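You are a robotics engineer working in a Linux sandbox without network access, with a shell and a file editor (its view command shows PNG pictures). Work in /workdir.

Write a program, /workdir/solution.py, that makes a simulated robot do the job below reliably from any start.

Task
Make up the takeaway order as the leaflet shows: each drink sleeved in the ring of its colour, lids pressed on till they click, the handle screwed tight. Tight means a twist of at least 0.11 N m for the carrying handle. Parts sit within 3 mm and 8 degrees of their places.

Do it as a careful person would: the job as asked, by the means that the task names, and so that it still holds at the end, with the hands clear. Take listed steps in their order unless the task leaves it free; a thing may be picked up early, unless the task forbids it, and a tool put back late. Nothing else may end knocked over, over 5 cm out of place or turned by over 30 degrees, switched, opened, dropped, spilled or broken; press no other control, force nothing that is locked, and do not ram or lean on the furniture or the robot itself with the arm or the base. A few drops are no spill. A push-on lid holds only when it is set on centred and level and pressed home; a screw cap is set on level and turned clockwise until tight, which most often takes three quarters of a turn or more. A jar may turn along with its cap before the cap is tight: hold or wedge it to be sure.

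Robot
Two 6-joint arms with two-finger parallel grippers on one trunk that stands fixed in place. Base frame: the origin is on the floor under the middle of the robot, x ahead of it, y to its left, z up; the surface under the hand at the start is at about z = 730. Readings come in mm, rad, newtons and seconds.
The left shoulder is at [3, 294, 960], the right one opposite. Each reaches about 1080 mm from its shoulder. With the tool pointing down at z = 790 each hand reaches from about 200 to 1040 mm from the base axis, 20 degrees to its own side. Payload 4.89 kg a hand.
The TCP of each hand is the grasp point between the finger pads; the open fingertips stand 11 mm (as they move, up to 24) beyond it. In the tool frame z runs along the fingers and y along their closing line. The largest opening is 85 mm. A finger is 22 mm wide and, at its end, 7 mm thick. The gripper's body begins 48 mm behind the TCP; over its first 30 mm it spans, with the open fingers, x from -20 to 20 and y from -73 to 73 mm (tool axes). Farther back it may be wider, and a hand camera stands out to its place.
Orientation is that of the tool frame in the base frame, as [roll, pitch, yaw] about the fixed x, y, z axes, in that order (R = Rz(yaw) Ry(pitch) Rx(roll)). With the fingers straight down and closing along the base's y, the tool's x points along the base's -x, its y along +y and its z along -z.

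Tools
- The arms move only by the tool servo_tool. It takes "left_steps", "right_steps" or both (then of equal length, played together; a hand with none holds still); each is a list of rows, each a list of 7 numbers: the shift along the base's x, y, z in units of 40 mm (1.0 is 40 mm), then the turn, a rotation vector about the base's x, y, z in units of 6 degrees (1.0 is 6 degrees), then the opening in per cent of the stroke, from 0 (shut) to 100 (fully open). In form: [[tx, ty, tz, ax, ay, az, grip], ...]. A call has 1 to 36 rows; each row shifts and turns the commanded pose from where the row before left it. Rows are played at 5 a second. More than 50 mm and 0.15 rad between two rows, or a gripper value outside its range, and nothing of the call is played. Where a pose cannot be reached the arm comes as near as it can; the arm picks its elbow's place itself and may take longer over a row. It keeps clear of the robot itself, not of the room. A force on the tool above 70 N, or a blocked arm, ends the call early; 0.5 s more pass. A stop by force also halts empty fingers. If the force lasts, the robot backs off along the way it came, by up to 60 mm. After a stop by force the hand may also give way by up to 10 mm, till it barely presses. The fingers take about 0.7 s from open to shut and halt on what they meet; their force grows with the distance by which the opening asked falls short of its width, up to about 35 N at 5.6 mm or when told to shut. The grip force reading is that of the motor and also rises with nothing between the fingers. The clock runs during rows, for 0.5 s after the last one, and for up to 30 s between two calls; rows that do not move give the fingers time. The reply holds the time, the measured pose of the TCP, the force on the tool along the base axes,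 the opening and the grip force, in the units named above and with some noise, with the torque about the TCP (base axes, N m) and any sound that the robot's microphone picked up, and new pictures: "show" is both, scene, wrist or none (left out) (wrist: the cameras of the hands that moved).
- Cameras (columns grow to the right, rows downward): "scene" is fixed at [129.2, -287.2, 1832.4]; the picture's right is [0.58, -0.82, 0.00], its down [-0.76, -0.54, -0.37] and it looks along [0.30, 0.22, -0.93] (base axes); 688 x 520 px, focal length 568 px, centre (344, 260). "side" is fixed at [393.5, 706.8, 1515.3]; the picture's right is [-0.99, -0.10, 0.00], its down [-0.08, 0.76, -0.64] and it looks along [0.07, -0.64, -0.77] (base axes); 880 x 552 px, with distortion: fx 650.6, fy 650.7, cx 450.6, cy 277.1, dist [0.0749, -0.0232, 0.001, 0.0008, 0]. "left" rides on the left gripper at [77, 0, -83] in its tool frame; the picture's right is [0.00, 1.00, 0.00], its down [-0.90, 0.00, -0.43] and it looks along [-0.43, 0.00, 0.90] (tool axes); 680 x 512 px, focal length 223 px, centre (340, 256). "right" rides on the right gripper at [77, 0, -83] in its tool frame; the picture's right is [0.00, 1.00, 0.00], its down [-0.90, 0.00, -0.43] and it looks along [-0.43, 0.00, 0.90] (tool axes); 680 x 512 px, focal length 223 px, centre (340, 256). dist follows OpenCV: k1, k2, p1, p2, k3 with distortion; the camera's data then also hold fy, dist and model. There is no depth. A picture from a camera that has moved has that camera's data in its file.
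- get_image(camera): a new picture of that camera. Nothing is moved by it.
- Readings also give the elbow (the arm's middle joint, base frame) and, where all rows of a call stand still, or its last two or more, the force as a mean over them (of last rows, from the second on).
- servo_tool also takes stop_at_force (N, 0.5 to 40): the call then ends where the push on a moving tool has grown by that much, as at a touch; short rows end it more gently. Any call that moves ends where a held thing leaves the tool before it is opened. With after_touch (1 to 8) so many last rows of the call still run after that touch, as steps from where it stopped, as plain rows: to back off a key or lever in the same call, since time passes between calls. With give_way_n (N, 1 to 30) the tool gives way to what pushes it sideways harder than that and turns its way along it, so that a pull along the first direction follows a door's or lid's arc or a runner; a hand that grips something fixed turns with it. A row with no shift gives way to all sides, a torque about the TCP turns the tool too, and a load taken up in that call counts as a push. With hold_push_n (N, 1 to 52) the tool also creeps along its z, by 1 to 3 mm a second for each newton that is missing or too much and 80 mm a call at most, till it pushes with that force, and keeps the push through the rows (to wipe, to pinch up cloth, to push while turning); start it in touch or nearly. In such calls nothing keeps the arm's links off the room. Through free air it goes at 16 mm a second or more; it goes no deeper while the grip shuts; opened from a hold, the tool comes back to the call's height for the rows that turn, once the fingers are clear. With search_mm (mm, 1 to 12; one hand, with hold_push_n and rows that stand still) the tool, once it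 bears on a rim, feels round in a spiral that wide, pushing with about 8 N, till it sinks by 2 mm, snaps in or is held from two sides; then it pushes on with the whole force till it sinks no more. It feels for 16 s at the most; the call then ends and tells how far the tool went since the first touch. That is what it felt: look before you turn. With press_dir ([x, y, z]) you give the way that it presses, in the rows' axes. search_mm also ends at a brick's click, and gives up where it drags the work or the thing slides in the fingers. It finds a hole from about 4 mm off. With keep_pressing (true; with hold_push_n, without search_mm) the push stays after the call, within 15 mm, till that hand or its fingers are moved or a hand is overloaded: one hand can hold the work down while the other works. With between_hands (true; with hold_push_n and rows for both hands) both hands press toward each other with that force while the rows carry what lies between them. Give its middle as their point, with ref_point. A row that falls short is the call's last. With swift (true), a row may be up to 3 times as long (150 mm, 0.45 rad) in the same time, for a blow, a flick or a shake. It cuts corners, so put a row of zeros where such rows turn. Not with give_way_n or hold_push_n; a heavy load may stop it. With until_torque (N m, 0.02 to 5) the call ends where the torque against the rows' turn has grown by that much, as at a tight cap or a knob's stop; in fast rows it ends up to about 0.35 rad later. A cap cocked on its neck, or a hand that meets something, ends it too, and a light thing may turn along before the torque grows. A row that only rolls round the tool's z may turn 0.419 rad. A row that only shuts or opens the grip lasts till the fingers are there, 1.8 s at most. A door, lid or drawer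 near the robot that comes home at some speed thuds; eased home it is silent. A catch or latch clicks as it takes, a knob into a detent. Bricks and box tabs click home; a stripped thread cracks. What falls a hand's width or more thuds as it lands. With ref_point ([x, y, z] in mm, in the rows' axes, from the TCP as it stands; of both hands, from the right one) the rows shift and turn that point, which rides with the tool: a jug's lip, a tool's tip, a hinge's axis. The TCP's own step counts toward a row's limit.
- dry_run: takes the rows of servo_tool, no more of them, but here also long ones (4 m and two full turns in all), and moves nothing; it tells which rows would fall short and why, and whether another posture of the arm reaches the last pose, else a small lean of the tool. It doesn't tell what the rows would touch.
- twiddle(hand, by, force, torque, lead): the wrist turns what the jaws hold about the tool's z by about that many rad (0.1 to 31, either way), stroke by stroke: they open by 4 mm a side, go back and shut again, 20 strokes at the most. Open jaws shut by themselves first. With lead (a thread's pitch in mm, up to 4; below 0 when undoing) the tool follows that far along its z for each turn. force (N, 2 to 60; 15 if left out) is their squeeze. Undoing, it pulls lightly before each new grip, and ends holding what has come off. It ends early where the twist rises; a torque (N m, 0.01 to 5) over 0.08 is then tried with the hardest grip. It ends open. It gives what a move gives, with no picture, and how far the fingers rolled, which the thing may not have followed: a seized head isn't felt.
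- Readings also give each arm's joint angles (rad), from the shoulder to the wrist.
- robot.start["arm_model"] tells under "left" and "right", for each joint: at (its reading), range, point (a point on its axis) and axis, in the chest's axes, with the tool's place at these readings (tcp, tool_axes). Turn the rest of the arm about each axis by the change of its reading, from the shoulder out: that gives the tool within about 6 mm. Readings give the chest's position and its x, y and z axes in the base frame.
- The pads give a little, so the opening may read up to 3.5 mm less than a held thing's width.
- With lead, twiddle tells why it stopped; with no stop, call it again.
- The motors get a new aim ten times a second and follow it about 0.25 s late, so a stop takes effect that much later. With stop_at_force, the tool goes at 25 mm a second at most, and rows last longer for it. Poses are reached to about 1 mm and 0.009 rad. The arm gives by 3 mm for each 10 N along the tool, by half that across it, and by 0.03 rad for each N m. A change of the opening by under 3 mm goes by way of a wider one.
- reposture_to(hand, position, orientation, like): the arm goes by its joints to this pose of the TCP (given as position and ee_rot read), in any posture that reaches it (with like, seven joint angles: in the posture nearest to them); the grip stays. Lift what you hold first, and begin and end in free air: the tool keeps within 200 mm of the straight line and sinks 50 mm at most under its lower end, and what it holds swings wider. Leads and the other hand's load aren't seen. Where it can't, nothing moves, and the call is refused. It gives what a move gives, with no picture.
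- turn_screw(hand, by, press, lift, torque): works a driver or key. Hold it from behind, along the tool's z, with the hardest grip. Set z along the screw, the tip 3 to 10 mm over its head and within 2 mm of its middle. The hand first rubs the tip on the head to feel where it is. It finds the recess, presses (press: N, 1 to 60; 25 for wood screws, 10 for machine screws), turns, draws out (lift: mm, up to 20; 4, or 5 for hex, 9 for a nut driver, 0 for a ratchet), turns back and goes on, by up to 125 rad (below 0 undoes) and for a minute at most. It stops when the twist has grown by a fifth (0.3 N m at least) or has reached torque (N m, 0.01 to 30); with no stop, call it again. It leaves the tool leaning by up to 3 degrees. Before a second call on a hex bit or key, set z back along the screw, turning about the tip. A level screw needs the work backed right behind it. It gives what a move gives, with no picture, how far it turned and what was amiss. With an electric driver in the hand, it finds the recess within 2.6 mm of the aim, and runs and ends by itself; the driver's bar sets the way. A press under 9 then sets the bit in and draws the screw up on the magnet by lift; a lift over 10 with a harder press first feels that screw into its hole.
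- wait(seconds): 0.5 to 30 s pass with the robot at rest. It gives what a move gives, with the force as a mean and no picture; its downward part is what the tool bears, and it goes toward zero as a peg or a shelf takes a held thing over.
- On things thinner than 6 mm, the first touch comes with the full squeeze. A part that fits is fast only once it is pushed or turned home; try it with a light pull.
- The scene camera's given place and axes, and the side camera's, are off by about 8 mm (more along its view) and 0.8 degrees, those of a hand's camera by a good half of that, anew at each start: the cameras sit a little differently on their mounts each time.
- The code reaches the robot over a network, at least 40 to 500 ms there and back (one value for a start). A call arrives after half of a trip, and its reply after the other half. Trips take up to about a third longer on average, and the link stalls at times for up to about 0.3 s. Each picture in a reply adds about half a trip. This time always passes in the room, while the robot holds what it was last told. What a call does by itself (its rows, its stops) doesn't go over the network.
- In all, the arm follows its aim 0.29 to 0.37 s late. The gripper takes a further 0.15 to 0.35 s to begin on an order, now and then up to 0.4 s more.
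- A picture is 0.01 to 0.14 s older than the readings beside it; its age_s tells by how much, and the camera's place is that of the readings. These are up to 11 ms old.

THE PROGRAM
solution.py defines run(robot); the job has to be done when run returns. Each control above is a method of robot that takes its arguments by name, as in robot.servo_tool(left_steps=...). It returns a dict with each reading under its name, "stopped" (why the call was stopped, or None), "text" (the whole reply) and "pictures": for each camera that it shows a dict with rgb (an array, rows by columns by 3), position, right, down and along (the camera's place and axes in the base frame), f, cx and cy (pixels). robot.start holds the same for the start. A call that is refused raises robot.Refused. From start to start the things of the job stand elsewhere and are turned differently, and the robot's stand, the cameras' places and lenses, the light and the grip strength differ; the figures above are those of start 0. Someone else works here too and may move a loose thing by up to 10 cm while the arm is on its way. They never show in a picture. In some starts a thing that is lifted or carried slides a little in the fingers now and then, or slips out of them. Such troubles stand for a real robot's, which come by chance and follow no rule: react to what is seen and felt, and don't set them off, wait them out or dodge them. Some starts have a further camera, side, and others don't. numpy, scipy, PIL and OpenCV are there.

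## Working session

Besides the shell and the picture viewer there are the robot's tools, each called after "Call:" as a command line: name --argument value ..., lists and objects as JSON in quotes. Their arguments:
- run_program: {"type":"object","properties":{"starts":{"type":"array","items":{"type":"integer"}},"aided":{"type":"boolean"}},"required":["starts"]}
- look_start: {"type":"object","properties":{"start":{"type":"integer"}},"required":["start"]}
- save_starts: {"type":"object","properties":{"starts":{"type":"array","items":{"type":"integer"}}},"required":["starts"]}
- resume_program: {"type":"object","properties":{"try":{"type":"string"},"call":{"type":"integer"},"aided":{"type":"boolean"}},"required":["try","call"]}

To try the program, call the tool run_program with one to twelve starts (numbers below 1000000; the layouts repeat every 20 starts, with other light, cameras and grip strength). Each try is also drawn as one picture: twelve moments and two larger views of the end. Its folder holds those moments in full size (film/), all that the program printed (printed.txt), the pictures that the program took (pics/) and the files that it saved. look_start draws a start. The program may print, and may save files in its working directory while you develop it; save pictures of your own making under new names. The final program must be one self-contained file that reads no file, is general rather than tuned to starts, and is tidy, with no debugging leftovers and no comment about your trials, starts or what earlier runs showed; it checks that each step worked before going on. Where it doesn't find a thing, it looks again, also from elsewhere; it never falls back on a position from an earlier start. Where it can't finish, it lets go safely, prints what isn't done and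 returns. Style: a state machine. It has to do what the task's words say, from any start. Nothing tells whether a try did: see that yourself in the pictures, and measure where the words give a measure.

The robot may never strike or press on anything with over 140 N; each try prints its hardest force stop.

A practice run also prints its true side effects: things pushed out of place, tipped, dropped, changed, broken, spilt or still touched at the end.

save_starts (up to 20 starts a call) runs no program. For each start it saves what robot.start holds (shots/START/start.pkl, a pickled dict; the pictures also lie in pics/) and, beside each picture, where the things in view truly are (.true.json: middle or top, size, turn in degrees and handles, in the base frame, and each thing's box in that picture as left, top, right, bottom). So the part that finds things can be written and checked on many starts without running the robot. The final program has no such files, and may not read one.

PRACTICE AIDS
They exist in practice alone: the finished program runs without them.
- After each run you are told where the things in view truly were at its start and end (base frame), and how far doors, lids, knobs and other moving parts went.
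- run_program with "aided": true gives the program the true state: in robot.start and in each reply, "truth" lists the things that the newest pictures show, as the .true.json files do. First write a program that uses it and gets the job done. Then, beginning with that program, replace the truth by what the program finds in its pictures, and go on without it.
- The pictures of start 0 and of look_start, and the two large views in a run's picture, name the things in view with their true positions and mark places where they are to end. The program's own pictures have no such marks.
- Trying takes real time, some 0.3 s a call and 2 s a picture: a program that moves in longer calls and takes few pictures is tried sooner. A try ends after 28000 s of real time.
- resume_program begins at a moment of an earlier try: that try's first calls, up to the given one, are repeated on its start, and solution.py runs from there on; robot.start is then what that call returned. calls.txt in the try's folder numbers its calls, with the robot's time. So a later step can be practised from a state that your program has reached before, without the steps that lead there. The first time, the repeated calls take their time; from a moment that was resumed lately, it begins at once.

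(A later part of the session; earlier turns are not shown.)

```bash
cd /workdir && cat src/40_scene.py src/50_plan.py
```

```text
# ---------------------------------------------------------------------------------------------------------------------
# What is on the table
# ---------------------------------------------------------------------------------------------------------------------


class Handling(NamedTuple):
    """How a kind of part is recognised, held and put in."""

    least_support: float  # in the pictures from afar
    width: float  # between the pads
    tip: float  # height of the fingertips above its foot
    entry: float  # height of its foot where it can first touch its berth
    seat: float  # height of its foot at rest in its berth
    steady: float  # tilt from which it still settles on its foot
    extra_pitch: float  # beyond the hand's usual range, to stand it up after a fall


PARTS = {
    "biscuit": Handling(0.50, 10.0, 30.0, SLOT_TOP, 7.0, 4.0, 10.0),
    "pot": Handling(0.52, 36.0, 14.0, WELL_TOP, 7.0, 25.0, 0.0),
    "handle": Handling(0.60, 33.5, 110.0, STUD_TOP, 15.6, 6.0, 10.0),
    "sleeve": Handling(0.50, 58.0, 18.0, RING_TOP, RING_LEDGE, 30.0, 0.0),
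    "cup": Handling(0.42, 58.0, 48.0, 49.0, 7.0, 15.0, 10.0),
    "lid": Handling(0.62, 53.0, 7.0, 73.0, 69.0, 66.0, 15.0),
}
FASTENED = ("handle", "lid")
CARRIER_SUPPORT = 0.45
LEAFLET_SUPPORT = 0.35
CLOSE_SUPPORT = 0.6
LIDDED_SUPPORT = 0.68  # An open cup's rim looks much like a lid.
FALLEN_SUPPORT_AFAR, FALLEN_SUPPORT = 0.48, 0.64


class Berth:
    """A place on the carrier; part is the thing that sits there, in the carrier's frame."""

    def __init__(self, kind, spot, name, colour=None):
        self.kind, self.spot, self.name, self.colour = kind, np.array([*spot, 0.0]), name, colour
        self.part = None
        self.fastened = False


def leaflet_order():
    berths = [Berth("biscuit", spot, f"biscuit in slot {k}") for k, spot in enumerate(SLOTS, 1)]
    berths += [Berth("pot", spot, f"cream pot in well {k}") for k, spot in enumerate(WELLS, 1)]
    berths += [Berth("handle", (0.0, 0.0), "handle screwed tight")]
    for kind in ("sleeve", "cup", "lid"):
        berths += [Berth(kind, spot, f"{kind} at the {colour} ring", colour if kind == "cup" else None)
                   for colour, spot in RINGS.items()]
    return berths


def gripper_points(opening):
    """Points that fill the gripper's boxes."""
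    points = []
    for x0, x1, y0, y1, z0, z1 in gripper_boxes(opening):
        xs, ys = (np.linspace(low, high, 2 + int((high - low) / 12)) for low, high in ((x0, x1), (y0, y1)))
        box = np.array(list(itertools.product(xs, ys, np.linspace(z0, z1, 2 + int((z1 - z0) / (x1 - x0) * 1.5)))))
        if x1 == y1:  # The wrist is round.
            box[:, :2] *= x1 / np.maximum(x1, np.linalg.norm(box[:, :2], axis=1, keepdims=True))
        points.append(box)
    return np.vstack(points)


def clearances(points, discs):
    """The distance of each point from the nearest disc, taken as solid down to the table; negative inside."""
    aside = np.hypot(points[:, 0:1] - discs[:, 0], points[:, 1:2] - discs[:, 1]) - discs[:, 3]
    above = points[:, 2:3] - discs[:, 2]
    gaps = np.where((aside > 0) & (above > 0), np.hypot(aside, above), np.maximum(aside, above))
    return gaps.min(axis=1, initial=np.inf)


class Scene:
    """Where things are, as last seen."""

    def __init__(self):
        self.carrier = self.leaflet = None
        self.loose = []
        self.seen = []
        self.doubted = None  # the part that the hand last went for in vain
        self.blocked = []  # places where a part could not be put down
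        self.berths = leaflet_order()

    def open_berths(self, kind=None):
        return [berth for berth in self.berths if berth.part is None and kind in (None, berth.kind)]

    def seated(self):
        return [berth.part.out_of(self.carrier) for berth in self.berths if berth.part]

    def others(self, part=None):
        return [other for other in self.loose if other is not part] + self.seated()

    def around(self, part):
        """The things that may hide a part: all but those right under it."""
        return [other for other in self.others() if flat_distance(other.place, part.place) > 10.0]

    def settle(self, berth, part):
        berth.part = part.into(self.carrier)
        self.loose = [other for other in self.loose if flat_distance(other.place, part.place) > 10.0]

    def goal(self, berth):
        """The berth's part as it will sit; a lid is centred on its cup."""
        below = [other.part.place for other in self.berths if other.part and np.array_equal(other.spot, berth.spot)]
        x, y, _ = below[-1] if below and berth.kind == "lid" else berth.spot
        return Thing(berth.kind, (x, y, PARTS[berth.kind].seat)).out_of(self.carrier)

    def behind_leaflet(self, place):
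        x, y, _ = self.leaflet.to_own(place)
        return x > 0 and abs(y) < LEAFLET[0] / 2

    def on_carrier(self, place):
        return (np.abs(self.carrier.to_own(place)[:2]) < np.array(PLATE[:2]) / 2).all()

    def on_open_table(self, place):
        return not self.on_carrier(place) and not self.behind_leaflet(place)

    def sight(self, berth, views):
        """The part that the views show in a berth."""
        goal = self.goal(berth)
        if berth.kind == "handle":
            goal.place[2] = TABLE + STUD_SEAT
        freedoms = [None] if berth.kind == "biscuit" else [FLAT, ANY_WAY[:5]]
        return plainest([fit(goal, views, 4.0, freedom, self.around(goal)) for freedom in freedoms], (0.0, 0.1))

    def sits(self, berth, part, slack=0.0, least_support=CLOSE_SUPPORT):
        """Whether a part that was seen is in its berth, or no more than slack above it."""
        own = part.into(self.carrier)
        seat = STUD_SEAT if berth.kind == "handle" else PARTS[berth.kind].seat
        return (part.support >= least_support and flat_distance(own.place, berth.spot) < PLACE_TOLERANCE
                and abs(own.place[2] - seat) < PLACE_TOLERANCE + slack
                and max(own.tilt, abs(own.yaw)) < TILT_TOLERANCE)

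    def track_carrier(self, views, screen=None, search=False):
        """Update the carrier's pose, and tell whether the views show it."""
        others = self.others() + ([screen] if screen else [])
        carrier = fit(find_carrier(views) if search else self.carrier, views, 6.0, others=others)
        if carrier.support >= CARRIER_SUPPORT:
            self.carrier = carrier
        return self.carrier is carrier

    def believes(self, part, least_support):
        doubted = self.doubted and flat_distance(part.place, self.doubted.place) < 6.0
        return part.support >= least_support and not doubted

    def take_stock(self, views):
        """Find the parts that are not yet in the carrier."""
        found = []
        for kind, handling in PARTS.items():
            wanted = len(self.open_berths(kind))
            for guesses in guesses_for(kind, views, AREA, wanted + 10) if wanted else []:
                if self.on_open_table(guesses[0].place):
                    near = nearest(views, guesses[0].place, 6)
                    part = best_of(fit(guess, near, 4.0) for guess in guesses)
                    if self.believes(part, handling.least_support):
                        found.append(part)
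        self.loose = []
        for part in sorted(found, key=lambda thing: PARTS[thing.kind].least_support - thing.support):
            apart = all(flat_distance(part.place, other.place) > 0.8 * (part.radius + other.radius)
                        for other in self.loose)
            if apart and len(self.stock(part.kind)) < len(self.open_berths(part.kind)):
                self.loose.append(part)
        self.seen += self.loose
        for berth in self.open_berths(self.open_berths()[0].kind) if self.open_berths() else []:
            if len(self.stock(berth.kind)) < len(self.open_berths(berth.kind)):
                part = self.sight(berth, nearest(views, self.carrier.place, 6))
                if self.believes(part, LIDDED_SUPPORT if part.kind == "lid" else CLOSE_SUPPORT):
                    self.loose.append(part)
        self.doubted = None
        cups, colours = self.stock("cup"), [berth.colour for berth in self.open_berths("cup")]
        if cups:
            bands = [band_colours(cup, nearest(views, cup.place, 6), self.others(cup)) for cup in cups]
            match = [[band[colour] for colour in colours] for band in bands]
            for row, column in zip(*linear_sum_assignment(match, maximize=True)):
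                cups[row].colour = colours[column]
        for berth, part in itertools.product(self.open_berths(), self.loose):
            fast = berth.fastened or berth.kind not in FASTENED
            if (part.kind, part.colour) == (berth.kind, berth.colour) and fast and self.sits(berth, part):
                self.settle(berth, part)

    def stock(self, kind):
        return [part for part in self.loose if part.kind == kind]

    def missing(self):
        return [kind for kind in PARTS if len(self.stock(kind)) < len(self.open_berths(kind))]

    def fallen(self, kind, lead, views, least_support):
        """The part that lies near a lead, if it is clearly seen, not one of the known ones and not in mid-air."""
        part = fallen_at(kind, lead, TABLE + PLATE[2] * self.on_carrier(lead), views, self.others())
        known = any(np.linalg.norm(other.middle - part.middle) < 0.8 * min(part.height, part.radius)
                    for other in self.others() if other.kind == kind)
        borne = part.bottom < TABLE + RING_TOP or clearances(part.surface, self.obstacles()).min() < 8.0
        if part.support >= least_support and borne and not known and not self.behind_leaflet(part.middle):
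            return part
        return None

    def leads(self, kind, views, lost_at):
        """Places where a missing part may lie, leaving out those in the leaflet or in a known part."""
        return [lead for lead in leads_for(kind, views, lost_at) if not self.behind_leaflet(lead) and not any(
            flat_distance(lead, other.place) < other.radius - 6.0 and lead[2] < other.place[2] + other.height + 3.0
            for other in self.others())]

    def replace(self, old, new):
        """Note that a loose part has moved, gone (new is None) or come (old is None)."""
        self.loose = [part for part in self.loose + [new] if part is not old and part is not None]

    def obstacles(self, apart_from=None):
        """Discs for all that the hand must keep off; the room behind the leaflet counts as solid."""
        half, lean, height = LEAFLET[0] / 2, LEAFLET[1], LEAFLET[2]
        slope = [(x + 12.0, y, height * min(1.0, x / lean))
                 for x in np.arange(0.0, 2 * lean, 14.0) for y in np.linspace(6.0 - half, half - 6.0, 24)]
        rings = [(*spot, RING_TOP) for spot in RINGS.values()]
        return np.vstack([np.c_[self.leaflet.to_base(slope), np.full(len(slope), 12.0)],
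                          np.c_[self.carrier.to_base(rings), np.full(len(rings), RING_OUTER)]]
                         + [other.discs() for other in self.others(apart_from)])

    def skyline(self, carried=None):
        """The height at which all but the leaflet is passed safely, leaving out the kind that is to be carried."""
        tops = [part.place[2] + part.height for part in self.others() if part.kind != carried]
        return 20.0 + max(tops, default=TABLE + RING_TOP)

    def before_leaflet(self, pose):
        """The pose, drawn back if it is level with the leaflet or behind it."""
        beyond = self.leaflet.to_own(pose.place)[0] + 30.0 + abs(pose.pitch)
        return pose.shifted(-max(0.0, beyond) * self.leaflet.axes[:, 0])

    def free_spots(self, apart_from=None):
        """Spots on the table, which is known to lie between the things seen on it, and the room around each."""
        corners = np.array([thing.place[:2] for thing in self.seen + [self.carrier]], np.float32)
        hull = cv2.convexHull(corners)
        spots = np.array([spot for spot in level_grid(AREA, TABLE, 15.0).reshape(-1, 3)
                          if cv2.pointPolygonTest(hull, (float(spot[0]), float(spot[1])), False) >= 0])
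        racks = [thing.place for thing in self.seen if thing.kind == "biscuit"]
        taken = np.vstack([self.obstacles(apart_from)] + [(*place, 45.0) for place in racks + self.blocked])
        room = clearances(spots - 100 * UP, taken)
        beside_carrier = (np.abs(self.carrier.to_own(spots)[:, :2]) - np.array(PLATE[:2]) / 2).max(axis=1)
        return spots, np.minimum(room, beside_carrier)


# ---------------------------------------------------------------------------------------------------------------------
# Planning
# ---------------------------------------------------------------------------------------------------------------------

APPROACH_GAP, RESCUE_GAP, RELEASE_GAP, SQUEEZE = 18.0, 9.0, 8.0, 7.0  # openings, as against a part's width
LEAST_REACH = 8.0
AMPLE_ROOM = 14.0
YAW_RANGE = 150.0
PITCH_RANGE = (-55.0, 45.0)  # in which the hand's body stays higher than its fingertips
ARM_RADIUS, FINGER_WIDTH = 70.0, 22.0
RESCUE_DEPTH = 9.0  # of the fingertips beyond a fallen part's axis
HAND_BODY = np.array([point for point in gripper_points(STROKE) if point[2] <= -48.0])


class Move(NamedTuple):
    """One part's journey in one hand: to its berth, or to a stopover on the table from where it can be taken there."""

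    arm: Arm
    part: Thing
    berth: Berth
    stopover: Optional[Thing] = None


def gripped(kind, pitch=0.0):
    """A part in the tool frame, as it is held when it is taken standing with the hand pitched."""
    part, handling = Thing(kind, np.zeros(3), turn("z", 90.0)), PARTS[kind]
    overlap = (part.height - handling.tip) / 2
    pose = Pose((handling.tip + overlap) * UP, 0.0, pitch)
    return part.into(pose.shifted((overlap - fingertip(handling.width)) * pose.axes[:, 2]))


def righting(held):
    """For a part given in the tool frame: the pitch that brings it most nearly upright, and how far that falls short."""
    extra = PARTS[held.kind].extra_pitch
    wanted = math.degrees(math.atan2(-held.axes[0, 2], -held.axes[2, 2]))
    pitch = min(max(wanted, PITCH_RANGE[0] - extra), PITCH_RANGE[1] + extra)
    return pitch, wanted - pitch


def can_stand(held):
    return abs(righting(held)[1]) <= PARTS[held.kind].steady


def holding(held, foot, yaw):
    """The pose in which a part, given in the tool frame, stands with its foot there, or lies if it can't stand."""
    pitch, shortfall = righting(held)
    if not can_stand(held):
        lying = math.copysign(RESTING_TILTS[held.kind][1], shortfall)
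        pitch = float(np.clip(pitch + shortfall - lying, *PITCH_RANGE))
    pose = Pose(foot, yaw, pitch)
    return pose.shifted(-pose.axes @ held.place)


def hand_body(pose):
    return HAND_BODY @ pose.axes.T + pose.place


def hangs_clear(held):
    """Whether a part, given in the tool frame, hangs lower than the fingers and the hand as it is put down."""
    pose = holding(held, np.zeros(3), 0.0)
    return held.out_of(pose).bottom < min(pose.place[2] - FINGER_WIDTH, hand_body(pose)[:, 2].min() - 2.0)


def grounded(pose, held, ground):
    """The pose, at the height at which the held part meets the ground or the hand comes close to it."""
    return pose.shifted((ground - min(held.out_of(pose).bottom, hand_body(pose)[:, 2].min() - 10.0)) * UP)


def cruising(pose, held, skyline):
    """The pose, raised so that the hand and what it holds pass over everything."""
    hang = fingertip(0.0) if held is None else held.middle[2] + held.height / 2
    return pose.at_height(skyline + max(hang, pose.place[2] - hand_body(pose)[:, 2].min()))


def askew(arm, pose):
    """The pose, turned so that the camera looks from another side."""
    return pose._replace(yaw=pose.yaw + math.copysign(65.0, arm.heading(pose.place) - pose.yaw))


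def spare_reach(scene, arm, kind, foot):
    """The arm's spare reach as it holds a part upright over a place."""
    held = gripped(kind)
    pose = holding(held, foot, 0.0)
    return arm.spare_reach(cruising(pose, held, scene.skyline(kind)))


def arm_room(arm, pose, discs):
    """How far the hand's body, the wrist and the forearm keep from the discs and the table."""
    joints = arm.wrist_joints(pose)
    joints = np.vstack([joints, joints[-1] + np.outer((0.15, 0.3), arm.root - joints[-1])])
    near = discs[np.linalg.norm(discs[:, :2] - pose.place[:2], axis=1) < 280.0]
    return min(clearances(hand_body(pose), near).min(), clearances(joints, discs).min() - ARM_RADIUS,
               joints[:, 2].min() - TABLE - PLATE[2] - ARM_RADIUS)


def first_workable(scene, arm, rated, discs, least_room):
    """Of entries (rating, pose, poses that are to follow), the best one's pose, or None.

    Poses that are much pitched have to leave the arm room and pass a dry run.
    """
    for _, *poses in sorted(rated, key=lambda entry: -entry[0]):
        pitched = [pose for pose in poses if abs(pose.pitch) > 22.0]
        if all(arm_room(arm, pose, discs) > least_room for pose in pitched) and all(
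                arm.can_follow([cruising(pose, None, scene.skyline() + 40.0), pose]) for pose in pitched):
            return poses[0]
    return None


def best_pose(scene, arm, held, target, gap, any_yaw=False):
    """The pose that holds a part as the target stands and leaves the hand most room, or None if none is in reach."""
    heading = arm.heading(target.place)
    if target.kind == "biscuit" and not any_yaw:
        swings = [wrap(target.yaw + side - heading) for side in (-90.0, 90.0)]
    else:
        swings = np.arange(-YAW_RANGE, YAW_RANGE + 1, 5.0)
    discs = scene.obstacles(apart_from=target)
    distances = np.linalg.norm(discs[:, :2] - target.place[:2], axis=1)
    near = discs[(distances > 10.0) & (distances < 200.0)]
    points = gripper_points(PARTS[target.kind].width + gap)
    rated = []
    for swing in swings:
        pose = grounded(holding(held, target.place, heading + swing), held, target.place[2])
        reach = arm.spare_reach(cruising(pose, held, scene.skyline(target.kind)))
        if abs(swing) <= YAW_RANGE and reach >= LEAST_REACH - 4.0:
            room = clearances(points @ pose.axes.T + pose.place, near).min()
            regrasp = [] if can_stand(held) else [pose._replace(pitch=PITCH_RANGE[righting(held)[1] < 0])]
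            rated.append((min(room, AMPLE_ROOM) + 0.1 * min(room, 3 * AMPLE_ROOM) - abs(swing) / 60, pose, *regrasp))
    return first_workable(scene, arm, rated, discs[distances > 10.0], 10.0)


def best_grasp(scene, arm, part):
    """The pose in which to take a part; the hand is pitched only as far as its reach demands."""
    for pitch in np.arange(0.0, 31.0, 5.0):
        pose = best_pose(scene, arm, gripped(part.kind, pitch), part, APPROACH_GAP)
        if pose:
            return pose
    raise Trouble(f"a {part.kind} is out of reach")


def breadth(part, pose):
    """The part's extent along the fingers' closing line."""
    return np.ptp(part.surface @ pose.axes[:, 1])


def rescuer(scene, arms, part, last_arm, failed_arm):
    """The arm to pick a fallen part up with; where both reach it, the last one unless that has failed at it."""
    reaches = {arm: spare_reach(scene, arm, part.kind, part.middle) for arm in arms}
    return max(arms, key=lambda arm: (min(reaches[arm], 100.0), arm is not failed_arm, arm is last_arm))


def grasps_across(arm, part):
    """Poses in which the fingers close across a part's axis, however it lies, and stay above its lowest point."""
    if part.kind == "biscuit":
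        yaws = [bearing(axis) + side for axis in part.axes.T[:2] if abs(axis[2]) < 0.75 for side in (-90.0, 90.0)]
    else:
        yaws = bearing(part.axes[:, 2]) + np.arange(0.0, 360.0, 180.0 if 20.0 < part.tilt < 160.0 else 15.0)
    heading, floor = arm.heading(part.middle), max(TABLE, part.bottom) + 1.5
    swings = [swing for swing in wrap(np.array(yaws) - heading) if abs(swing) <= YAW_RANGE]
    shifts = np.linspace(-24.0, 24.0, 7) if part.height > 3 * part.radius else [0.0]
    for swing, pitch, shift in itertools.product(swings, np.linspace(*PITCH_RANGE, 21), shifts):
        aim = Pose(part.to_base((max(17.0, part.height / 2) + shift) * UP), heading + swing, pitch)
        corner = aim.place[2] + RESCUE_DEPTH * aim.axes[2, 2] - FINGER_WIDTH / 2 * abs(aim.axes[2, 0])
        yield aim.shifted((RESCUE_DEPTH - fingertip(breadth(part, aim))) * aim.axes[:, 2] + max(0.0, floor - corner) * UP)


def rescue_grasp(scene, arm, part, tried):
    """The pose in which to take a fallen part: with room, unlike those tried, and if it can be, fit to stand it up."""
    discs, rated = scene.obstacles(), []
    near = discs[np.linalg.norm(discs[:, :2] - part.middle[:2], axis=1) < 200.0]
    for pose in grasps_across(arm, part):
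        held = part.into(pose)
        reach = arm.spare_reach(cruising(pose, None, scene.skyline() + 40.0))
        palm = clearances(hand_body(pose), part.discs()).min()
        if reach >= LEAST_REACH and palm > 0.0 and (hangs_clear(held) or not can_stand(held)):
            room = clearances(gripper_points(breadth(part, pose) + RESCUE_GAP) @ pose.axes.T + pose.place, near).min()
            repeats = sum(np.linalg.norm(np.hstack(pose) - np.hstack(other)) < 10.0 for other in tried)
            strain = (abs(righting(held)[1]) / 30 + abs(pose.pitch) / 40 + flat_distance(pose.place, part.middle) / 30
                      + abs(pose.yaw - arm.heading(pose.place)) / 300)
            rated.append((min(room, 4.0) + min(room, 0.0) + 6.0 * can_stand(held) - 6.0 * repeats - strain, pose))
    pose = first_workable(scene, arm, rated, discs, 3.0)
    if pose is None:
        raise Trouble(f"the fallen {part.kind} is out of reach")
    return pose


def resting_place(scene, arms, part, held=None):
    """The part as it could stand nearby, where all these arms can take it and the first can put it as it is held."""
    spots, rooms = scene.free_spots(apart_from=part)
    scores = np.minimum(rooms, 70.0) - 0.03 * np.linalg.norm(spots - part.place, axis=1)
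    for index in np.argsort(-scores):
        reach = min(spare_reach(scene, arm, part.kind, spots[index]) for arm in arms)
        if rooms[index] > part.radius + 8.0 and reach >= 2 * LEAST_REACH:
            target = part.at(spots[index], np.eye(3))
            if held is None or best_pose(scene, arms[0], held, target, APPROACH_GAP, any_yaw=True):
                return target
    raise Trouble("there is no free spot on the table")


def next_move(scene, arms, last_arm):
    """A move for the leaflet's first unfinished step."""
    kind = scene.open_berths()[0].kind
    parts, berths = scene.stock(kind), scene.open_berths(kind)
    to_part = np.array([[spare_reach(scene, arm, kind, part.place) for part in parts] for arm in arms])
    to_berth = np.array([[spare_reach(scene, arm, kind, scene.goal(berth).place) for berth in berths] for arm in arms])
    to_both = np.minimum(to_part[:, :, None], to_berth[:, None, :])
    costs = np.array([[flat_distance(part.place, scene.goal(berth).place) + 1e6 * (part.colour != berth.colour)
                       for berth in berths] for part in parts]) + 1e3 * (to_both.max(axis=0) < LEAST_REACH)
    pairs = list(zip(*linear_sum_assignment(costs)))
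    p, b = min(pairs, key=lambda pair: costs[pair] + 300.0 * (arms[to_both[:, pair[0], pair[1]].argmax()] is not last_arm))
    if to_both[:, p, b].max() >= LEAST_REACH:
        return Move(arms[to_both[:, p, b].argmax()], parts[p], berths[b])
    first, second = arms[to_part[:, p].argmax()], arms[to_berth[:, b].argmax()]
    return Move(first, parts[p], berths[b], resting_place(scene, (first, second), parts[p]))
```

```bash
cd /workdir && cat src/60_job.py; cat w/t23.out
```

```text
# ---------------------------------------------------------------------------------------------------------------------
# The job
# ---------------------------------------------------------------------------------------------------------------------

OVERHEAD = TABLE + 300.0
SURVEY_STOPS = [(460.0, 150.0), (660.0, 150.0), (850.0, 150.0), (850.0, -150.0), (660.0, -150.0), (460.0, -150.0)]
SURVEY_VARIANTS = [(0.0, 0.0), (-60.0, 25.0), (-30.0, -25.0)]  # shift along x, yaw
NUDGES = [(0.0, 0.0), (0.0, 0.0), (1.8, 0.0), (-1.8, 0.0), (0.0, 1.8), (0.0, -1.8)]
SEAT_SLACK = 5.5  # less than any rim stands above its seat
LID_FORCES = (10.0, 16.0)
TIGHT_TORQUE = 0.15  # N m; 0.11 is asked for
MOST_TROUBLES = 10  # in a row


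class Job:
    """The state machine.  Each state is a method that returns the next state; a Trouble leads to recover."""

    def __init__(self, robot):
        self.arms = [Arm(robot, "left"), Arm(robot, "right")]
        self.scene = Scene()
        self.views = []
        self.surveys = self.troubles = 0
        self.calibrated = False
        self.move = self.grasp = self.held = self.failed_arm = None
        self.nudges, self.tried = [], []
        self.let_go_at = np.array([*np.mean(SURVEY_STOPS, axis=0), TABLE])

    def run(self):
        state = self.survey
        while state:
            try:
                state = state()
            except Trouble as trouble:
                state = self.setback(f"In {state.__name__}: {trouble}")

    def setback(self, report):
        print(report)
        self.troubles += 1
        return self.recover if self.troubles <= MOST_TROUBLES else self.finish

    # Looking round ---------------------------------------------------------------------------------------------------

    def survey(self):
        """Take pictures of the whole table with both hands, from other places each time."""
        shift, yaw = SURVEY_VARIANTS[self.surveys % len(SURVEY_VARIANTS)]
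        self.surveys += 1
        self.views = []
        for arm in self.arms:
            arm.grip = STROKE
            self.rise(arm)
        for x, y in SURVEY_STOPS:
            stops = {arm: Pose(np.array([x + shift, y + 300.0 * arm.side, OVERHEAD]), yaw) for arm in self.arms}
            stopped = play({arm: arm.rows([stop]) for arm, stop in stops.items()})
            if stopped:
                raise Trouble(stopped)
            self.views += [arm.look() for arm in self.arms]
        return self.take_stock if self.calibrated else self.calibrate

    def calibrate(self):
        """Find each hand camera's error from close pictures of the carrier."""
        carrier = find_carrier(self.views)
        seen = best_of(as_seen(carrier, view) for view in nearest(self.views, carrier.place, 4))
        if seen.support < CARRIER_SUPPORT:
            raise Trouble("the carrier is not in sight")
        for arm in self.arms:
            self.use(arm)
            arm.follow([Pose(seen.place, 70.0 * arm.side).at_height(OVERHEAD - 50.0)])
            close = []
            for yaw in (70.0, -20.0, -110.0):
                arm.follow([Pose(seen.place, yaw * arm.side).at_height(TABLE + 70.0)], STEADY)
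                close.append(arm.look())
            arm.follow([arm.pose.at_height(OVERHEAD - 50.0)])
            far = nearest([view for view in self.views if view.mount is arm.mount], seen.place, 2)
            carrier = calibrate(carrier, far, close)
            if carrier.support < CALIBRATED_SUPPORT:
                arm.mount[:] = 0.0
                raise Trouble(f"the {arm.name} camera's pictures of the carrier disagree")
        self.scene.carrier, self.calibrated = carrier, True
        return self.take_stock

    def take_stock(self):
        scene = self.scene
        if not (scene.track_carrier(self.views) or scene.track_carrier(self.views, search=True)):
            raise Trouble("the carrier is not in sight")
        leaflet = find_leaflet(self.views)
        if leaflet.support < LEAFLET_SUPPORT:
            raise Trouble("the leaflet is not in sight")
        scene.leaflet = leaflet
        scene.take_stock(self.views)
        return self.search if scene.missing() else self.choose

    # A part that has fallen ------------------------------------------------------------------------------------------

    def search(self):
        """Look for a missing part in any pose, first in the survey's pictures and then from close by."""
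        scene, kind = self.scene, self.scene.missing()[0]
        for lead in scene.leads(kind, self.views, self.let_go_at)[:8]:
            far = nearest(self.views, lead, 4)
            part = scene.fallen(kind, lead, far, FALLEN_SUPPORT_AFAR)
            if part:
                self.use(rescuer(scene, self.arms, part, self.arm, self.failed_arm))
                close = self.look_around(Pose(part.middle).at_height(TABLE + 175.0))
                part = scene.fallen(kind, heart(part), close + far[:2], FALLEN_SUPPORT)
            if part:
                self.move = Move(self.arm, part, scene.open_berths(kind)[0])
                return self.retrieve
        raise Trouble(f"a {kind} is not in sight")

    def retrieve(self):
        """Take the fallen part as deep as the fingers get."""
        arm, part = self.arm, self.move.part
        self.failed_arm = arm
        grasp = rescue_grasp(self.scene, arm, part, self.tried)
        self.tried.append(grasp)
        width = breadth(part, grasp)
        arm.grip = min(STROKE, width + RESCUE_GAP)
        self.travel(grasp.shifted(70.0 * UP))
        arm.follow([grasp.shifted(30.0 * UP)], GENTLE, stop_at_force=5.0)
        arm.trim(grasp.shifted(30.0 * UP), tolerance=0.7)
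        if arm.sink(arm.place[2] - grasp.place[2]):
            arm.follow([arm.pose.shifted((1.0 + fingertip(width) - fingertip(arm.grip)) * UP)], GENTLE)
        arm.set_grip(0.0)
        if arm.opening < 4.0:
            raise Trouble(f"the fingers missed the fallen {part.kind}")
        held = part.into(arm)
        arm.follow([arm.pose.shifted(30.0 * UP)], 2.0, stop_at_force=3.5)  # More would mean that it is caught.
        self.held, self.tried, self.failed_arm = held, [], None
        return self.stand_up

    def stand_up(self):
        """Put it on a free spot, turned toward upright; a new survey shows whether it needs a second turn."""
        self.put_down(resting_place(self.scene, [self.arm], self.move.part, self.held))
        return self.setback(f"A fallen {self.move.part.kind} was picked up and put on the table.")

    # Taking a part ---------------------------------------------------------------------------------------------------

    def choose(self):
        if not self.scene.open_berths():
            return self.inspect
        self.move = next_move(self.scene, self.arms, self.arm)
        self.use(self.move.arm)
        return self.approach

    def approach(self):
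        """Go over the part and see that it still is where it was."""
        arm, scene, part = self.arm, self.scene, self.move.part
        scene.doubted = part
        grasp = best_grasp(scene, arm, part)
        arm.grip = PARTS[part.kind].width + APPROACH_GAP
        hover = grasp.at_height(max(grasp.place[2] + 45.0, TABLE + 100.0))
        views = []
        if part.kind == "biscuit":  # From the pose in which it is taken it is only seen edge-on.
            self.travel(cruising(askew(arm, hover), None, scene.skyline()))
            views.append(arm.look())
        self.travel(hover)
        seen = fit(part, views + [arm.look()], 8.0, others=scene.around(part))
        if seen.support < CLOSE_SUPPORT:
            raise Trouble(f"the {part.kind} is not where it was")
        scene.replace(part, seen)
        self.move = self.move._replace(part=seen)
        if flat_distance(seen.place, part.place) > 4.0:
            return self.approach
        self.grasp = holding(gripped(part.kind, grasp.pitch), seen.place, grasp.yaw + wrap(seen.yaw - part.yaw))
        return self.take

    def take(self):
        arm, part, grasp = self.arm, self.move.part, self.grasp
        width = PARTS[part.kind].width
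        if part.kind == "lid":  # It is held by its dome, with the fingertips on its shoulder to press it home.
            arm.set_grip(width + 4.0)
            arm.follow([grasp.shifted(13.0 * UP)], GENTLE, stop_at_force=5.0)
            arm.trim(grasp.shifted(13.0 * UP))
            arm.sink(18.0, force=2.5)
            if arm.place[2] > grasp.place[2] + 5.0:
                raise Trouble("the fingers met the lid's top")
        else:
            arm.follow([grasp], GENTLE, stop_at_force=5.0)
            arm.trim(grasp, tolerance=0.7)
        arm.set_grip(width - SQUEEZE)
        if abs(arm.opening - width) > 3.0:
            raise Trouble(f"the fingers missed the {part.kind}")
        self.held = gripped(part.kind, arm.pose.pitch)
        self.held.place = part.into(arm).place * [1, 0, 1]
        self.held.colour = part.colour
        self.scene.replace(part, None)
        self.scene.doubted = None
        arm.heard, self.nudges, self.move.berth.fastened = "", list(NUDGES), False
        if part.kind in FASTENED and self.scene.sits(self.move.berth, part, slack=4.0):
            return self.press if part.kind == "lid" else self.screw
        arm.follow([grasp.shifted(30.0 * UP)], GENTLE)
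        return self.set_down if self.move.stopover else self.carry

    def set_down(self):
        self.put_down(self.move.stopover)
        return self.choose

    # Putting it in ---------------------------------------------------------------------------------------------------

    def carry(self):
        """Bring the part over its berth and see that the carrier still is where it was."""
        arm, scene = self.arm, self.scene
        goal = scene.goal(self.move.berth)
        pose = best_pose(scene, arm, self.held, goal, RELEASE_GAP)
        if pose is None:
            raise Trouble("the carrier is out of this arm's reach")
        self.travel(cruising(pose, self.held, scene.skyline()))
        view = arm.look()
        if not scene.track_carrier([view], screen=self.held.out_of(arm)):
            raise Trouble("the carrier is not where it was")
        self.check_hold(view)
        return self.align

    def align(self):
        """Hold the part just over its berth as a fresh look shows both; after repeated misses, a little beside."""
        arm, scene, berth = self.arm, self.scene, self.move.berth
        if not self.nudges:
            raise Trouble(f"the {berth.kind} does not go home")
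        yaw, drop = arm.pose.yaw, PARTS[berth.kind].entry - PARTS[berth.kind].seat
        arm.follow([holding(self.held, scene.goal(berth).place + (drop + 14.0) * UP, yaw)], STEADY)
        view = arm.look()
        if not scene.track_carrier([view], screen=self.held.out_of(arm)):
            raise Trouble("the carrier is not where it was")
        self.check_hold(view)
        above = holding(self.held, scene.goal(berth).place + turn("z", yaw) @ [*self.nudges.pop(0), drop + 3.0], yaw)
        arm.follow([above], GENTLE)
        arm.trim(above, self.held.place)
        return self.press if berth.kind == "lid" else self.insert

    def insert(self):
        """Lower the part until it rests; where it lands on a rim, feel round for the opening."""
        arm, kind = self.arm, self.move.berth.kind
        for attempt in range(1 if kind == "handle" else 3):
            if attempt:
                arm.feel_round()
            arm.sink(self.height_to_go() + 6.0)
            if self.height_to_go() < SEAT_SLACK:
                return self.screw if kind == "handle" else self.release
        return self.align

    def press(self):
        """Press the lid until it is heard to click."""
        for force in LID_FORCES:
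            self.arm.sink(self.height_to_go() + 9.0, force)
            if "snap" in self.arm.heard or "click" in self.arm.heard:
                self.move.berth.fastened = True
                return self.release
        return self.align

    def screw(self):
        """Turn the handle clockwise, stroke by stroke, till it is snug, and then on till the twist shows it tight."""
        arm, scene = self.arm, self.scene
        handle, self.held = self.held.out_of(arm), None
        scene.replace(None, handle)
        heading = arm.heading(handle.place)
        arm.set_grip(0.0)
        snug = False
        for _ in range(8):
            if snug:
                if arm.twist(handle.place, -30.0, 1.0, 2 * TIGHT_TORQUE) or arm.torque() > TIGHT_TORQUE:
                    self.move.berth.fastened = True
                    return self.release
                snug = False
            else:
                stroke = heading - YAW_RANGE - arm.pose.yaw
                snug = arm.twist(handle.place, stroke, 6.0, TIGHT_TORQUE, hold_push_n=4.0) or arm.torque() > TIGHT_TORQUE
            arm.set_grip(arm.opening + RELEASE_GAP)
            if not scene.track_carrier([arm.look()]):
                raise Trouble("the carrier has moved")
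            fresh = holding(gripped("handle"), scene.carrier.place + STUD_SEAT * UP, heading + YAW_RANGE * (not snug))
            arm.follow([fresh._replace(yaw=arm.pose.yaw), fresh])
            arm.trim(fresh, tolerance=0.6)
            arm.set_grip(0.0)
        raise Trouble("the handle does not get tight")

    def release(self):
        self.let_go()
        return self.verify

    def verify(self):
        """See that the part sits in its berth, if need be from a second place."""
        arm, scene, berth = self.arm, self.scene, self.move.berth
        view = arm.look()
        part = scene.sight(berth, [view])
        if not scene.sits(berth, part):
            self.travel(askew(arm, arm.pose.at_height(TABLE + 200.0)))
            part = scene.sight(berth, [view, arm.look()])
        if not scene.sits(berth, part):
            raise Trouble(f"the {berth.kind} does not sit in its place")
        scene.settle(berth, part)
        self.troubles = 0
        return self.choose

    # Ending ----------------------------------------------------------------------------------------------------------

    def inspect(self):
        """Look at the finished order from all sides; a part that has left its place is done again."""
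        scene = self.scene
        views = self.look_around(Pose(scene.carrier.place + 200.0 * UP))
        scene.track_carrier(views)
        for berth in scene.berths:
            hidden = berth.kind in ("sleeve", "cup")
            if not hidden and not scene.sits(berth, scene.sight(berth, views), least_support=0.45):
                berth.part = None
                raise Trouble(f"a {berth.kind} has left its place")
        return self.finish

    def recover(self):
        """Put down what is still in the hand, and look at everything anew."""
        arm, scene = self.arm, self.scene
        if self.held and arm.opening > arm.grip + 2.5:
            part = self.move.part
            arm.follow([cruising(arm.pose, self.held, scene.skyline())], GENTLE)
            go_back = scene.on_open_table(part.place) and part.tilt < 1.0 and not scene.blocked
            self.put_down(part if go_back else resting_place(scene, [arm], part, self.held))
        elif arm.grip < STROKE:
            self.let_go()
        for arm in self.arms:
            self.park(arm)
        return self.survey

    def finish(self):
        """Leave both hands empty and clear, and report."""
        for way_out in (self.recover, self.abandon):
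            try:
                way_out()
                break
            except Trouble as trouble:
                print(f"In finish: {trouble}")
        undone = [berth.name for berth in self.scene.open_berths()]
        print(f"Not done: {'; '.join(undone)}" if undone else "The order is made up.")

    def abandon(self):
        """Lower what is held until something bears it, and leave it there."""
        if self.held:
            self.arm.sink(self.held.out_of(self.arm).bottom - TABLE + 5.0)
        self.let_go()
        self.park(self.arm)

    # Motions that the states share -----------------------------------------------------------------------------------

    def use(self, arm):
        self.arm = arm
        for other in self.arms:
            if other is not arm:
                self.park(other)

    def rise(self, arm):
        """Bring an empty hand up overhead, by way of the front of the leaflet if that is known."""
        pose, poses = arm.pose, []
        if pose.place[2] > OVERHEAD - 5.0:
            return
        if self.scene.leaflet:
            pose = pose.at_height(max(pose.place[2], cruising(pose, None, self.scene.skyline()).place[2]))
            poses = [pose, self.scene.before_leaflet(pose)]
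            pose = poses[-1]
        arm.follow(poses + [arm.within_reach(pose.at_height(OVERHEAD)._replace(pitch=0.0))])

    def park(self, arm):
        rest = Pose(np.array([380.0, 500.0 * arm.side, OVERHEAD]))
        if np.linalg.norm(arm.place - rest.place) > 10.0:
            self.rise(arm)
            arm.follow([rest])

    def travel(self, goal):
        """Go up, across in front of the leaflet, and down to a pose."""
        arm, scene = self.arm, self.scene
        level = cruising(goal, self.held, scene.skyline()).place[2]
        start, end = (pose.at_height(max(level, pose.place[2])) for pose in (arm.pose, goal))
        arm.follow([start, scene.before_leaflet(start), scene.before_leaflet(end), end, goal],
                   STEADY if self.held else BRISK)

    def look_around(self, pose):
        """Take pictures from three sides, with the hand as near to a pose as it can safely be."""
        arm, views = self.arm, []
        pose = arm.within_reach(self.scene.before_leaflet(pose))
        for swing in (-100.0, 0.0, 100.0):
            self.travel(pose._replace(yaw=arm.heading(pose.place) + swing))
            views.append(arm.look())
        return views

    def check_hold(self, view):
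        """See whether the part has slid in the fingers, and note where it now is."""
        arm = self.arm
        if arm.opening < arm.grip + 2.5:
            raise Trouble(f"the {self.held.kind} has slipped out")
        expected = self.held.out_of(arm)
        x, y, z, _, swing, _ = np.kron(np.eye(2), arm.axes.T)
        slides = [[z, y]] if expected.kind == "biscuit" else [[z, y], [x, z, y], [x, z, y, swing]]
        fits = [fit(expected, [view], 0.0, FLAT)] + [fit(expected, [view], 8.0, np.array(slide)) for slide in slides]
        seen = plainest(fits, (0.0, 0.05, 0.12, 0.25))
        if seen.support >= CLOSE_SUPPORT:
            self.held = seen.into(arm)

    def height_to_go(self):
        return max(0.0, self.held.out_of(self.arm).place[2] - self.scene.goal(self.move.berth).place[2])

    def put_down(self, target):
        """Stand the held part as the target stands, to be taken again."""
        arm, scene = self.arm, self.scene
        pose = best_pose(scene, arm, self.held, target, APPROACH_GAP, any_yaw=target is not self.move.part)
        if pose is None:
            raise Trouble("the free spot is out of reach")
        self.travel(cruising(pose, self.held, scene.skyline()))
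        self.check_hold(arm.look())
        pose = grounded(holding(self.held, target.place, pose.yaw), self.held, target.place[2] + 25.0)
        if not arm.play(arm.rows([pose], GENTLE), stop_at_force=4.0):
            arm.trim(pose, self.held.place)
            arm.sink(32.0)
        if arm.place[2] > pose.place[2] - 13.0:
            scene.blocked.append(target.place)
            raise Trouble(f"the {target.kind} met something before it stood")
        scene.replace(None, target)
        self.let_go(2 * target.radius + RELEASE_GAP + 4.0)

    def let_go(self, opening=0.0):
        arm = self.arm
        self.held, self.let_go_at = None, arm.place
        arm.set_grip(max(opening, arm.opening + RELEASE_GAP))
        if arm.place[2] < TABLE + 170.0:
            arm.follow([arm.pose.shifted(45.0 * UP)], GENTLE)


def run(robot):
    Job(robot).run()
```

```bash
cd /workdir/w && cat t23.py; cat t25.py; cat t24.py; sleep 240; cat t23.out
```

```text
import os;os.environ['OMP_NUM_THREADS']=os.environ['OPENBLAS_NUM_THREADS']='1'
from dev import *
cv2.setNumThreads(1)
def one(a):
    k,(name,n,pics,true)=a;rng=np.random.default_rng(k+int(sys.argv[1]));line=''
    M={'left':np.zeros(6),'right':np.zeros(6)}
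    E={h:(rng.choice([-1,1],6)*[8,8,24,1.2,1.2,1.2]*rng.uniform(.6,1.2,6)-true[h])*('125' not in name) for h in M}
    V=[]
    for p in pics:
        d=dict(p[2],rgb=cv2.imdecode(p[3],1));A=np.array([d['right'],d['down'],d['along']]).T;e=E[p[1][1]]
        A=A@cv2.Rodrigues(np.radians(-e[3:]))[0];d['position']=np.array(d['position'])-A@e[:3];d['right'],d['down'],d['along']=A.T
        V.append(View(d,M[p[1][1]],p[1][2]))
    c=c0=find_carrier(V[:12]);s0=best_of(as_seen(c,v) for v in nearest(V[:12],c.place,4)).support;line+='%.2f'%s0+'!!'*(s0<.7)
    for h in M:
        close=[v for v in V[12:] if v.mount is M[h]]
        if not close: continue
        t=time.time();c=calibrate(c,nearest([v for v in V[:12] if v.mount is M[h]],c.place,2),close)
        line+=' | %.2f z%.0f %.0fs'%(c.support,M[h][2],time.time()-t)+'!!'*(c.support<.9)
    return name+' %d '%n+line
C=[c for c in pickle.load(open('cals2.pkl','rb')) if len(c[2])>=15 and not('125' in c[0] and c[1]>110)]
import multiprocessing as mp
with mp.Pool(2) as P: print('\n'.join(l for l in P.map(one,list(enumerate(C)),1) if '!!' in l))
from dev import *
for r in sorted(glob.glob('/workdir/runs/026_*')):
    R=Run(r.split('/')[-1]);last=None
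    for e in R.fits:
        if e[2]=='fallen' and len(e[3])==5:
            t=TH(e[5])
            if last is not None and np.linalg.norm(t.middle-last)<3: continue
            last=t.middle;V=[R.view(i) for i in e[3]];I=[tinted(v,t.kind) for v in V]
            core=heart(t)+t.radius*np.array(list(itertools.product((-0.45,0.0,0.45),repeat=3)))
            tint=[np.mean(sample(i,v.project(core))) for v,i in zip(V,I)]
            surf=0.85*t.surface+0.15*t.middle
            tint2=[np.mean(sample(i,v.project(surf))) for v,i in zip(V,I)]
            f=fit(t,V,0.,np.eye(6),[TH(o) for o in e[6]])
            if t.support<.72 and t.place[0]<1000: print(r[-12:],e[1],t.kind,'tilt %.0f sup %.2f raw %.2f tint %.2f %.2f'%(t.tilt,t.support,f.support,np.mean(tint),np.mean(tint2)))
from dev import *
ims=[]
for a in sys.argv[1:]:
    r,n=a.split(':');R=Run(r)
    es=[e for e in R.fits if e[2]=='fallen' and e[1]<=int(n)];k=max(i for i,e in enumerate(es) if len(e[3])==5)
    for e in es[k-1:k+1]:
        V=[R.view(i) for i in e[3]];sc,d=R.scene(e[1]);t0=time.time()
        t=fallen_at(e[5][0],e[4],TABLE+6*sc.on_carrier(e[4]),V,[TH(o) for o in e[6]])
        print(a,len(V),t.middle,'tilt %.0f sup %.2f was %.2f bottom %.1f %.0fs'%(t.tilt,t.support,e[5][4],t.bottom-TABLE,time.time()-t0))
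    ims+=[label(crop(V[0],t,3,45),'%s %.2f'%(a[9:],t.support)),crop(V[1],t,3,45),crop(V[2],t,3,45),crop(V[2],t,3,45,[t.at(t.place+500)])]
mont.grid(ims,4,'a.png')
```

```bash
cd /workdir && awk 'length>120{print FILENAME":"FNR": "length": "$0}' src/*.py; cat w/ed.py; cat w/mk.sh; cat w/dbg.py; sleep 400; cat w/t23.out; ps aux | grep t23 | head -3
```

```text
src/20_vision.py:91: 121:         across, lengthwise = (sample(view.tones, spots + 0.6 * d[:, None]) - sample(view.tones, spots - 0.6 * d[:, None])
src/50_plan.py:33: 121:     """For a part given in the tool frame: the pitch that brings it most nearly upright, and how far that falls short."""
src/50_plan.py:163: 122:         yield aim.shifted((RESCUE_DEPTH - fingertip(breadth(part, aim))) * aim.axes[:, 2] + max(0.0, floor - corner) * UP)
src/50_plan.py:209: 123:     p, b = min(pairs, key=lambda pair: costs[pair] + 300.0 * (arms[to_both[:, pair[0], pair[1]].argmax()] is not last_arm))
src/60_job.py:266: 121:                 snug = arm.twist(handle.place, stroke, 6.0, TIGHT_TORQUE, hold_push_n=4.0) or arm.torque() > TIGHT_TORQUE
def rep(f,*pairs):
    p='/workdir/src/'+f;s=open(p).read()
    for a,b in zip(pairs[::2],pairs[1::2]):
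        assert s.count(a)==1,(s.count(a),a)
        s=s.replace(a,b)
    open(p,'w').write(s)
cd /workdir; cat src/[0-9]*.py w/dbg.py "$@" > solution.py; python3 -c "import ast;ast.parse(open('solution.py').read())"


# ---- development overlay
import pickle, sys, time, traceback
np.set_printoptions(suppress=True,linewidth=200,precision=1)
D={'n':0,'job':None,'log':[],'t':0}
def P(*a):
    with open('out.txt','a') as f: _print('[%d %.0f]'%(D['n'],D['t']),*a,file=f)
_print=print
def print(*a):
    P('PRINT',*a);_print(*[str(x)[:110] for x in a])
def T(t): return None if t is None else (t.kind,t.place.copy(),t.axes.copy(),t.colour,t.support)
def S(t): return '%s%s %s yaw %.1f tilt %.1f sup %.2f'%(t.kind,'/'+t.colour if t.colour else '',t.place,t.yaw,t.tilt,t.support)
class Rob:
    def __init__(s,r): s.r=r;s.start=r.start;s.Refused=r.Refused
    def __getattr__(s,name):
        def f(**k):
            r=getattr(s.r,name)(**k);D['n']+=1;D['t']=r.get('clock',D['t'])
            if name=='dry_run' and 'short' in r['text']: P('   dry',r['text'][r['text'].find('('):][:70])
            if r.get('heard'): P('   heard',r['heard'])
            if r.get('stopped'):
                h='left' if 'left_steps' in k else 'right'
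                P('   stop',r['stopped'][11:85].replace('the force on the tool changed by as much as was asked','touch'),np.array(r[h+'_position']),r[h+'_contact_force'],r[h+'_moment'],r[h+'_grip_width'])
            D['log'].append(('call',D['n'],{a:b for a,b in k.items() if 'steps' not in a},{a:b for a,b in r.items() if a not in('pictures','text')}))
            return r
        return f
_vi=View.__init__
def vi(s,p,m,o): _vi(s,p,m,o);s.id=(D['n'],[a.name for a in D['job'].arms if a.mount is m][0],o);D['log'].append(('pic',s.id,{k:v for k,v in p.items() if k!='rgb'},cv2.imencode('.png',s.rgb,[cv2.IMWRITE_PNG_COMPRESSION,1])[1]))
View.__init__=vi
_fit=fit
def fit(thing,views,span=0.0,freedom=None,others=()):
    r=_fit(thing,views,span,freedom,others);who=sys._getframe(1).f_code.co_name
    if who in('approach','check_hold','sight','track_carrier') or (who=='calibrate' and len(views)>2):
        D['log'].append(('fit',D['n'],who,[v.id for v in views],T(thing),T(r),[T(o) for o in others]))
        j=D['job'];d=r.place-thing.place
        if who=='check_hold': d=d@j.arm.axes
        if who=='sight': d=r.into(j.scene.carrier).place-j.scene.berths[int(np.argmin([flat_distance(j.scene.goal(b).place,thing.place) for b in j.scene.berths]))].spot
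        P('  ',who,S(r),'d',d,'w',j.arm.opening)
    return r
def wrapstate(name):
    g=getattr(Job,name)
    def f(s):
        sc=s.scene
        D['log'].append(('state',D['n'],name,dict(mounts={a.name:a.mount.copy() for a in s.arms},carrier=T(sc.carrier),leaflet=T(sc.leaflet),loose=[T(t) for t in sc.loose],seen=[T(t) for t in sc.seen],berths=[T(b.part) for b in sc.berths],held=T(s.held),arm=s.arm.name,grips=[a.grip for a in s.arms],views=[v.id for v in s.views],
            move=s.move and (T(s.move.part),sc.berths.index(s.move.berth),T(s.move.stopover)))))
        try: r=g(s)
        finally:
            if name=='take_stock':
                if sc.leaflet: P('   ',S(sc.leaflet))
                P('   ',' '.join('%s%s%.2f'%(t.kind[:3],t.place[:2].astype(int),t.support) for t in sc.loose))
        a=s.arm
        if name=='calibrate': P('mounts',*[np.round(a.mount,2).tolist() for a in s.arms])
        elif name=='choose' and r.__name__=='approach': P('=====',a.name,S(s.move.part),'->',s.move.berth.name,s.move.stopover and s.move.stopover.place)
        else: P(name,'done',a.place,'yaw %.0f pitch %.0f w'%a.pose[1:],a.opening,a.reply.get(a.name+'_grasp_force'),'foot %.1f'%(s.held.out_of(a).place[2]-TABLE) if s.held else '')
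        return r
    f.__name__=name;setattr(Job,name,f)
for _n in 'survey calibrate take_stock search retrieve stand_up choose approach take set_down carry align insert press screw release verify inspect recover'.split(): wrapstate(_n)
_tq=Arm.torque
def tq(s):
    r=_tq(s);P('   torque %.3f yaw %.1f z %.1f'%(r,s.pose.yaw,s.place[2]));return r
Arm.torque=tq
_bp=best_pose
def best_pose(scene,arm,held,target,gap,any_yaw=False):
    p=_bp(scene,arm,held,target,gap,any_yaw)
    if p: P('   plan yaw %.0f pitch %.0f room %.1f reach %.0f'%(p.yaw,p.pitch,clearances(gripper_points(PARTS[target.kind].width+gap)@p.axes.T+p.place,(lambda d:d[np.linalg.norm(d[:,:2]-target.place[:2],axis=1)>10])(scene.obstacles(target))).min(),arm.spare_reach(p)))
    return p
_fa=fallen_at
def fallen_at(kind,lead,ground,views,others):
    r=_fa(kind,lead,ground,views,others);D['log'].append(('fit',D['n'],'fallen',[v.id for v in views],lead,T(r),[T(o) for o in others]))
    P('   fallen',kind,len(views),'lead',lead,'mid',r.middle,'tilt %.0f bottom %.1f sup %.2f'%(r.tilt,r.bottom-TABLE,r.support));return r
_rg=rescue_grasp
def rescue_grasp(scene,arm,part,tried):
    p=_rg(scene,arm,part,tried);h=part.into(p)
    P('   rescue',arm.name,p.place,'yaw %.0f pitch %.0f room %.1f arm room %.0f rest tilt %.0f'%(p.yaw,p.pitch,clearances(gripper_points(breadth(part,p)+RESCUE_GAP)@p.axes.T+p.place,scene.obstacles()).min(),arm_room(arm,p,scene.obstacles()),h.out_of(holding(h,p.place,0.)).tilt));return p
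def run(robot):
    try:
        D['job']=Job(Rob(robot));D['job'].run()
    except Exception: P(traceback.format_exc());raise
    finally: pickle.dump(D['log'],open('log.pkl','wb'))
019_start87 19 0.98 | 0.30 z25 16s!!
022_start103 20 0.98 | 0.44 z30 15s!!
026_start128 19 0.99 | 0.40 z29 12s!!

real	9m36.697s
user	18m23.469s
sys	0m23.156s
agent     7801  0.0  0.0   4320  2628 ?        S    03:08   0:00 grep t23
```

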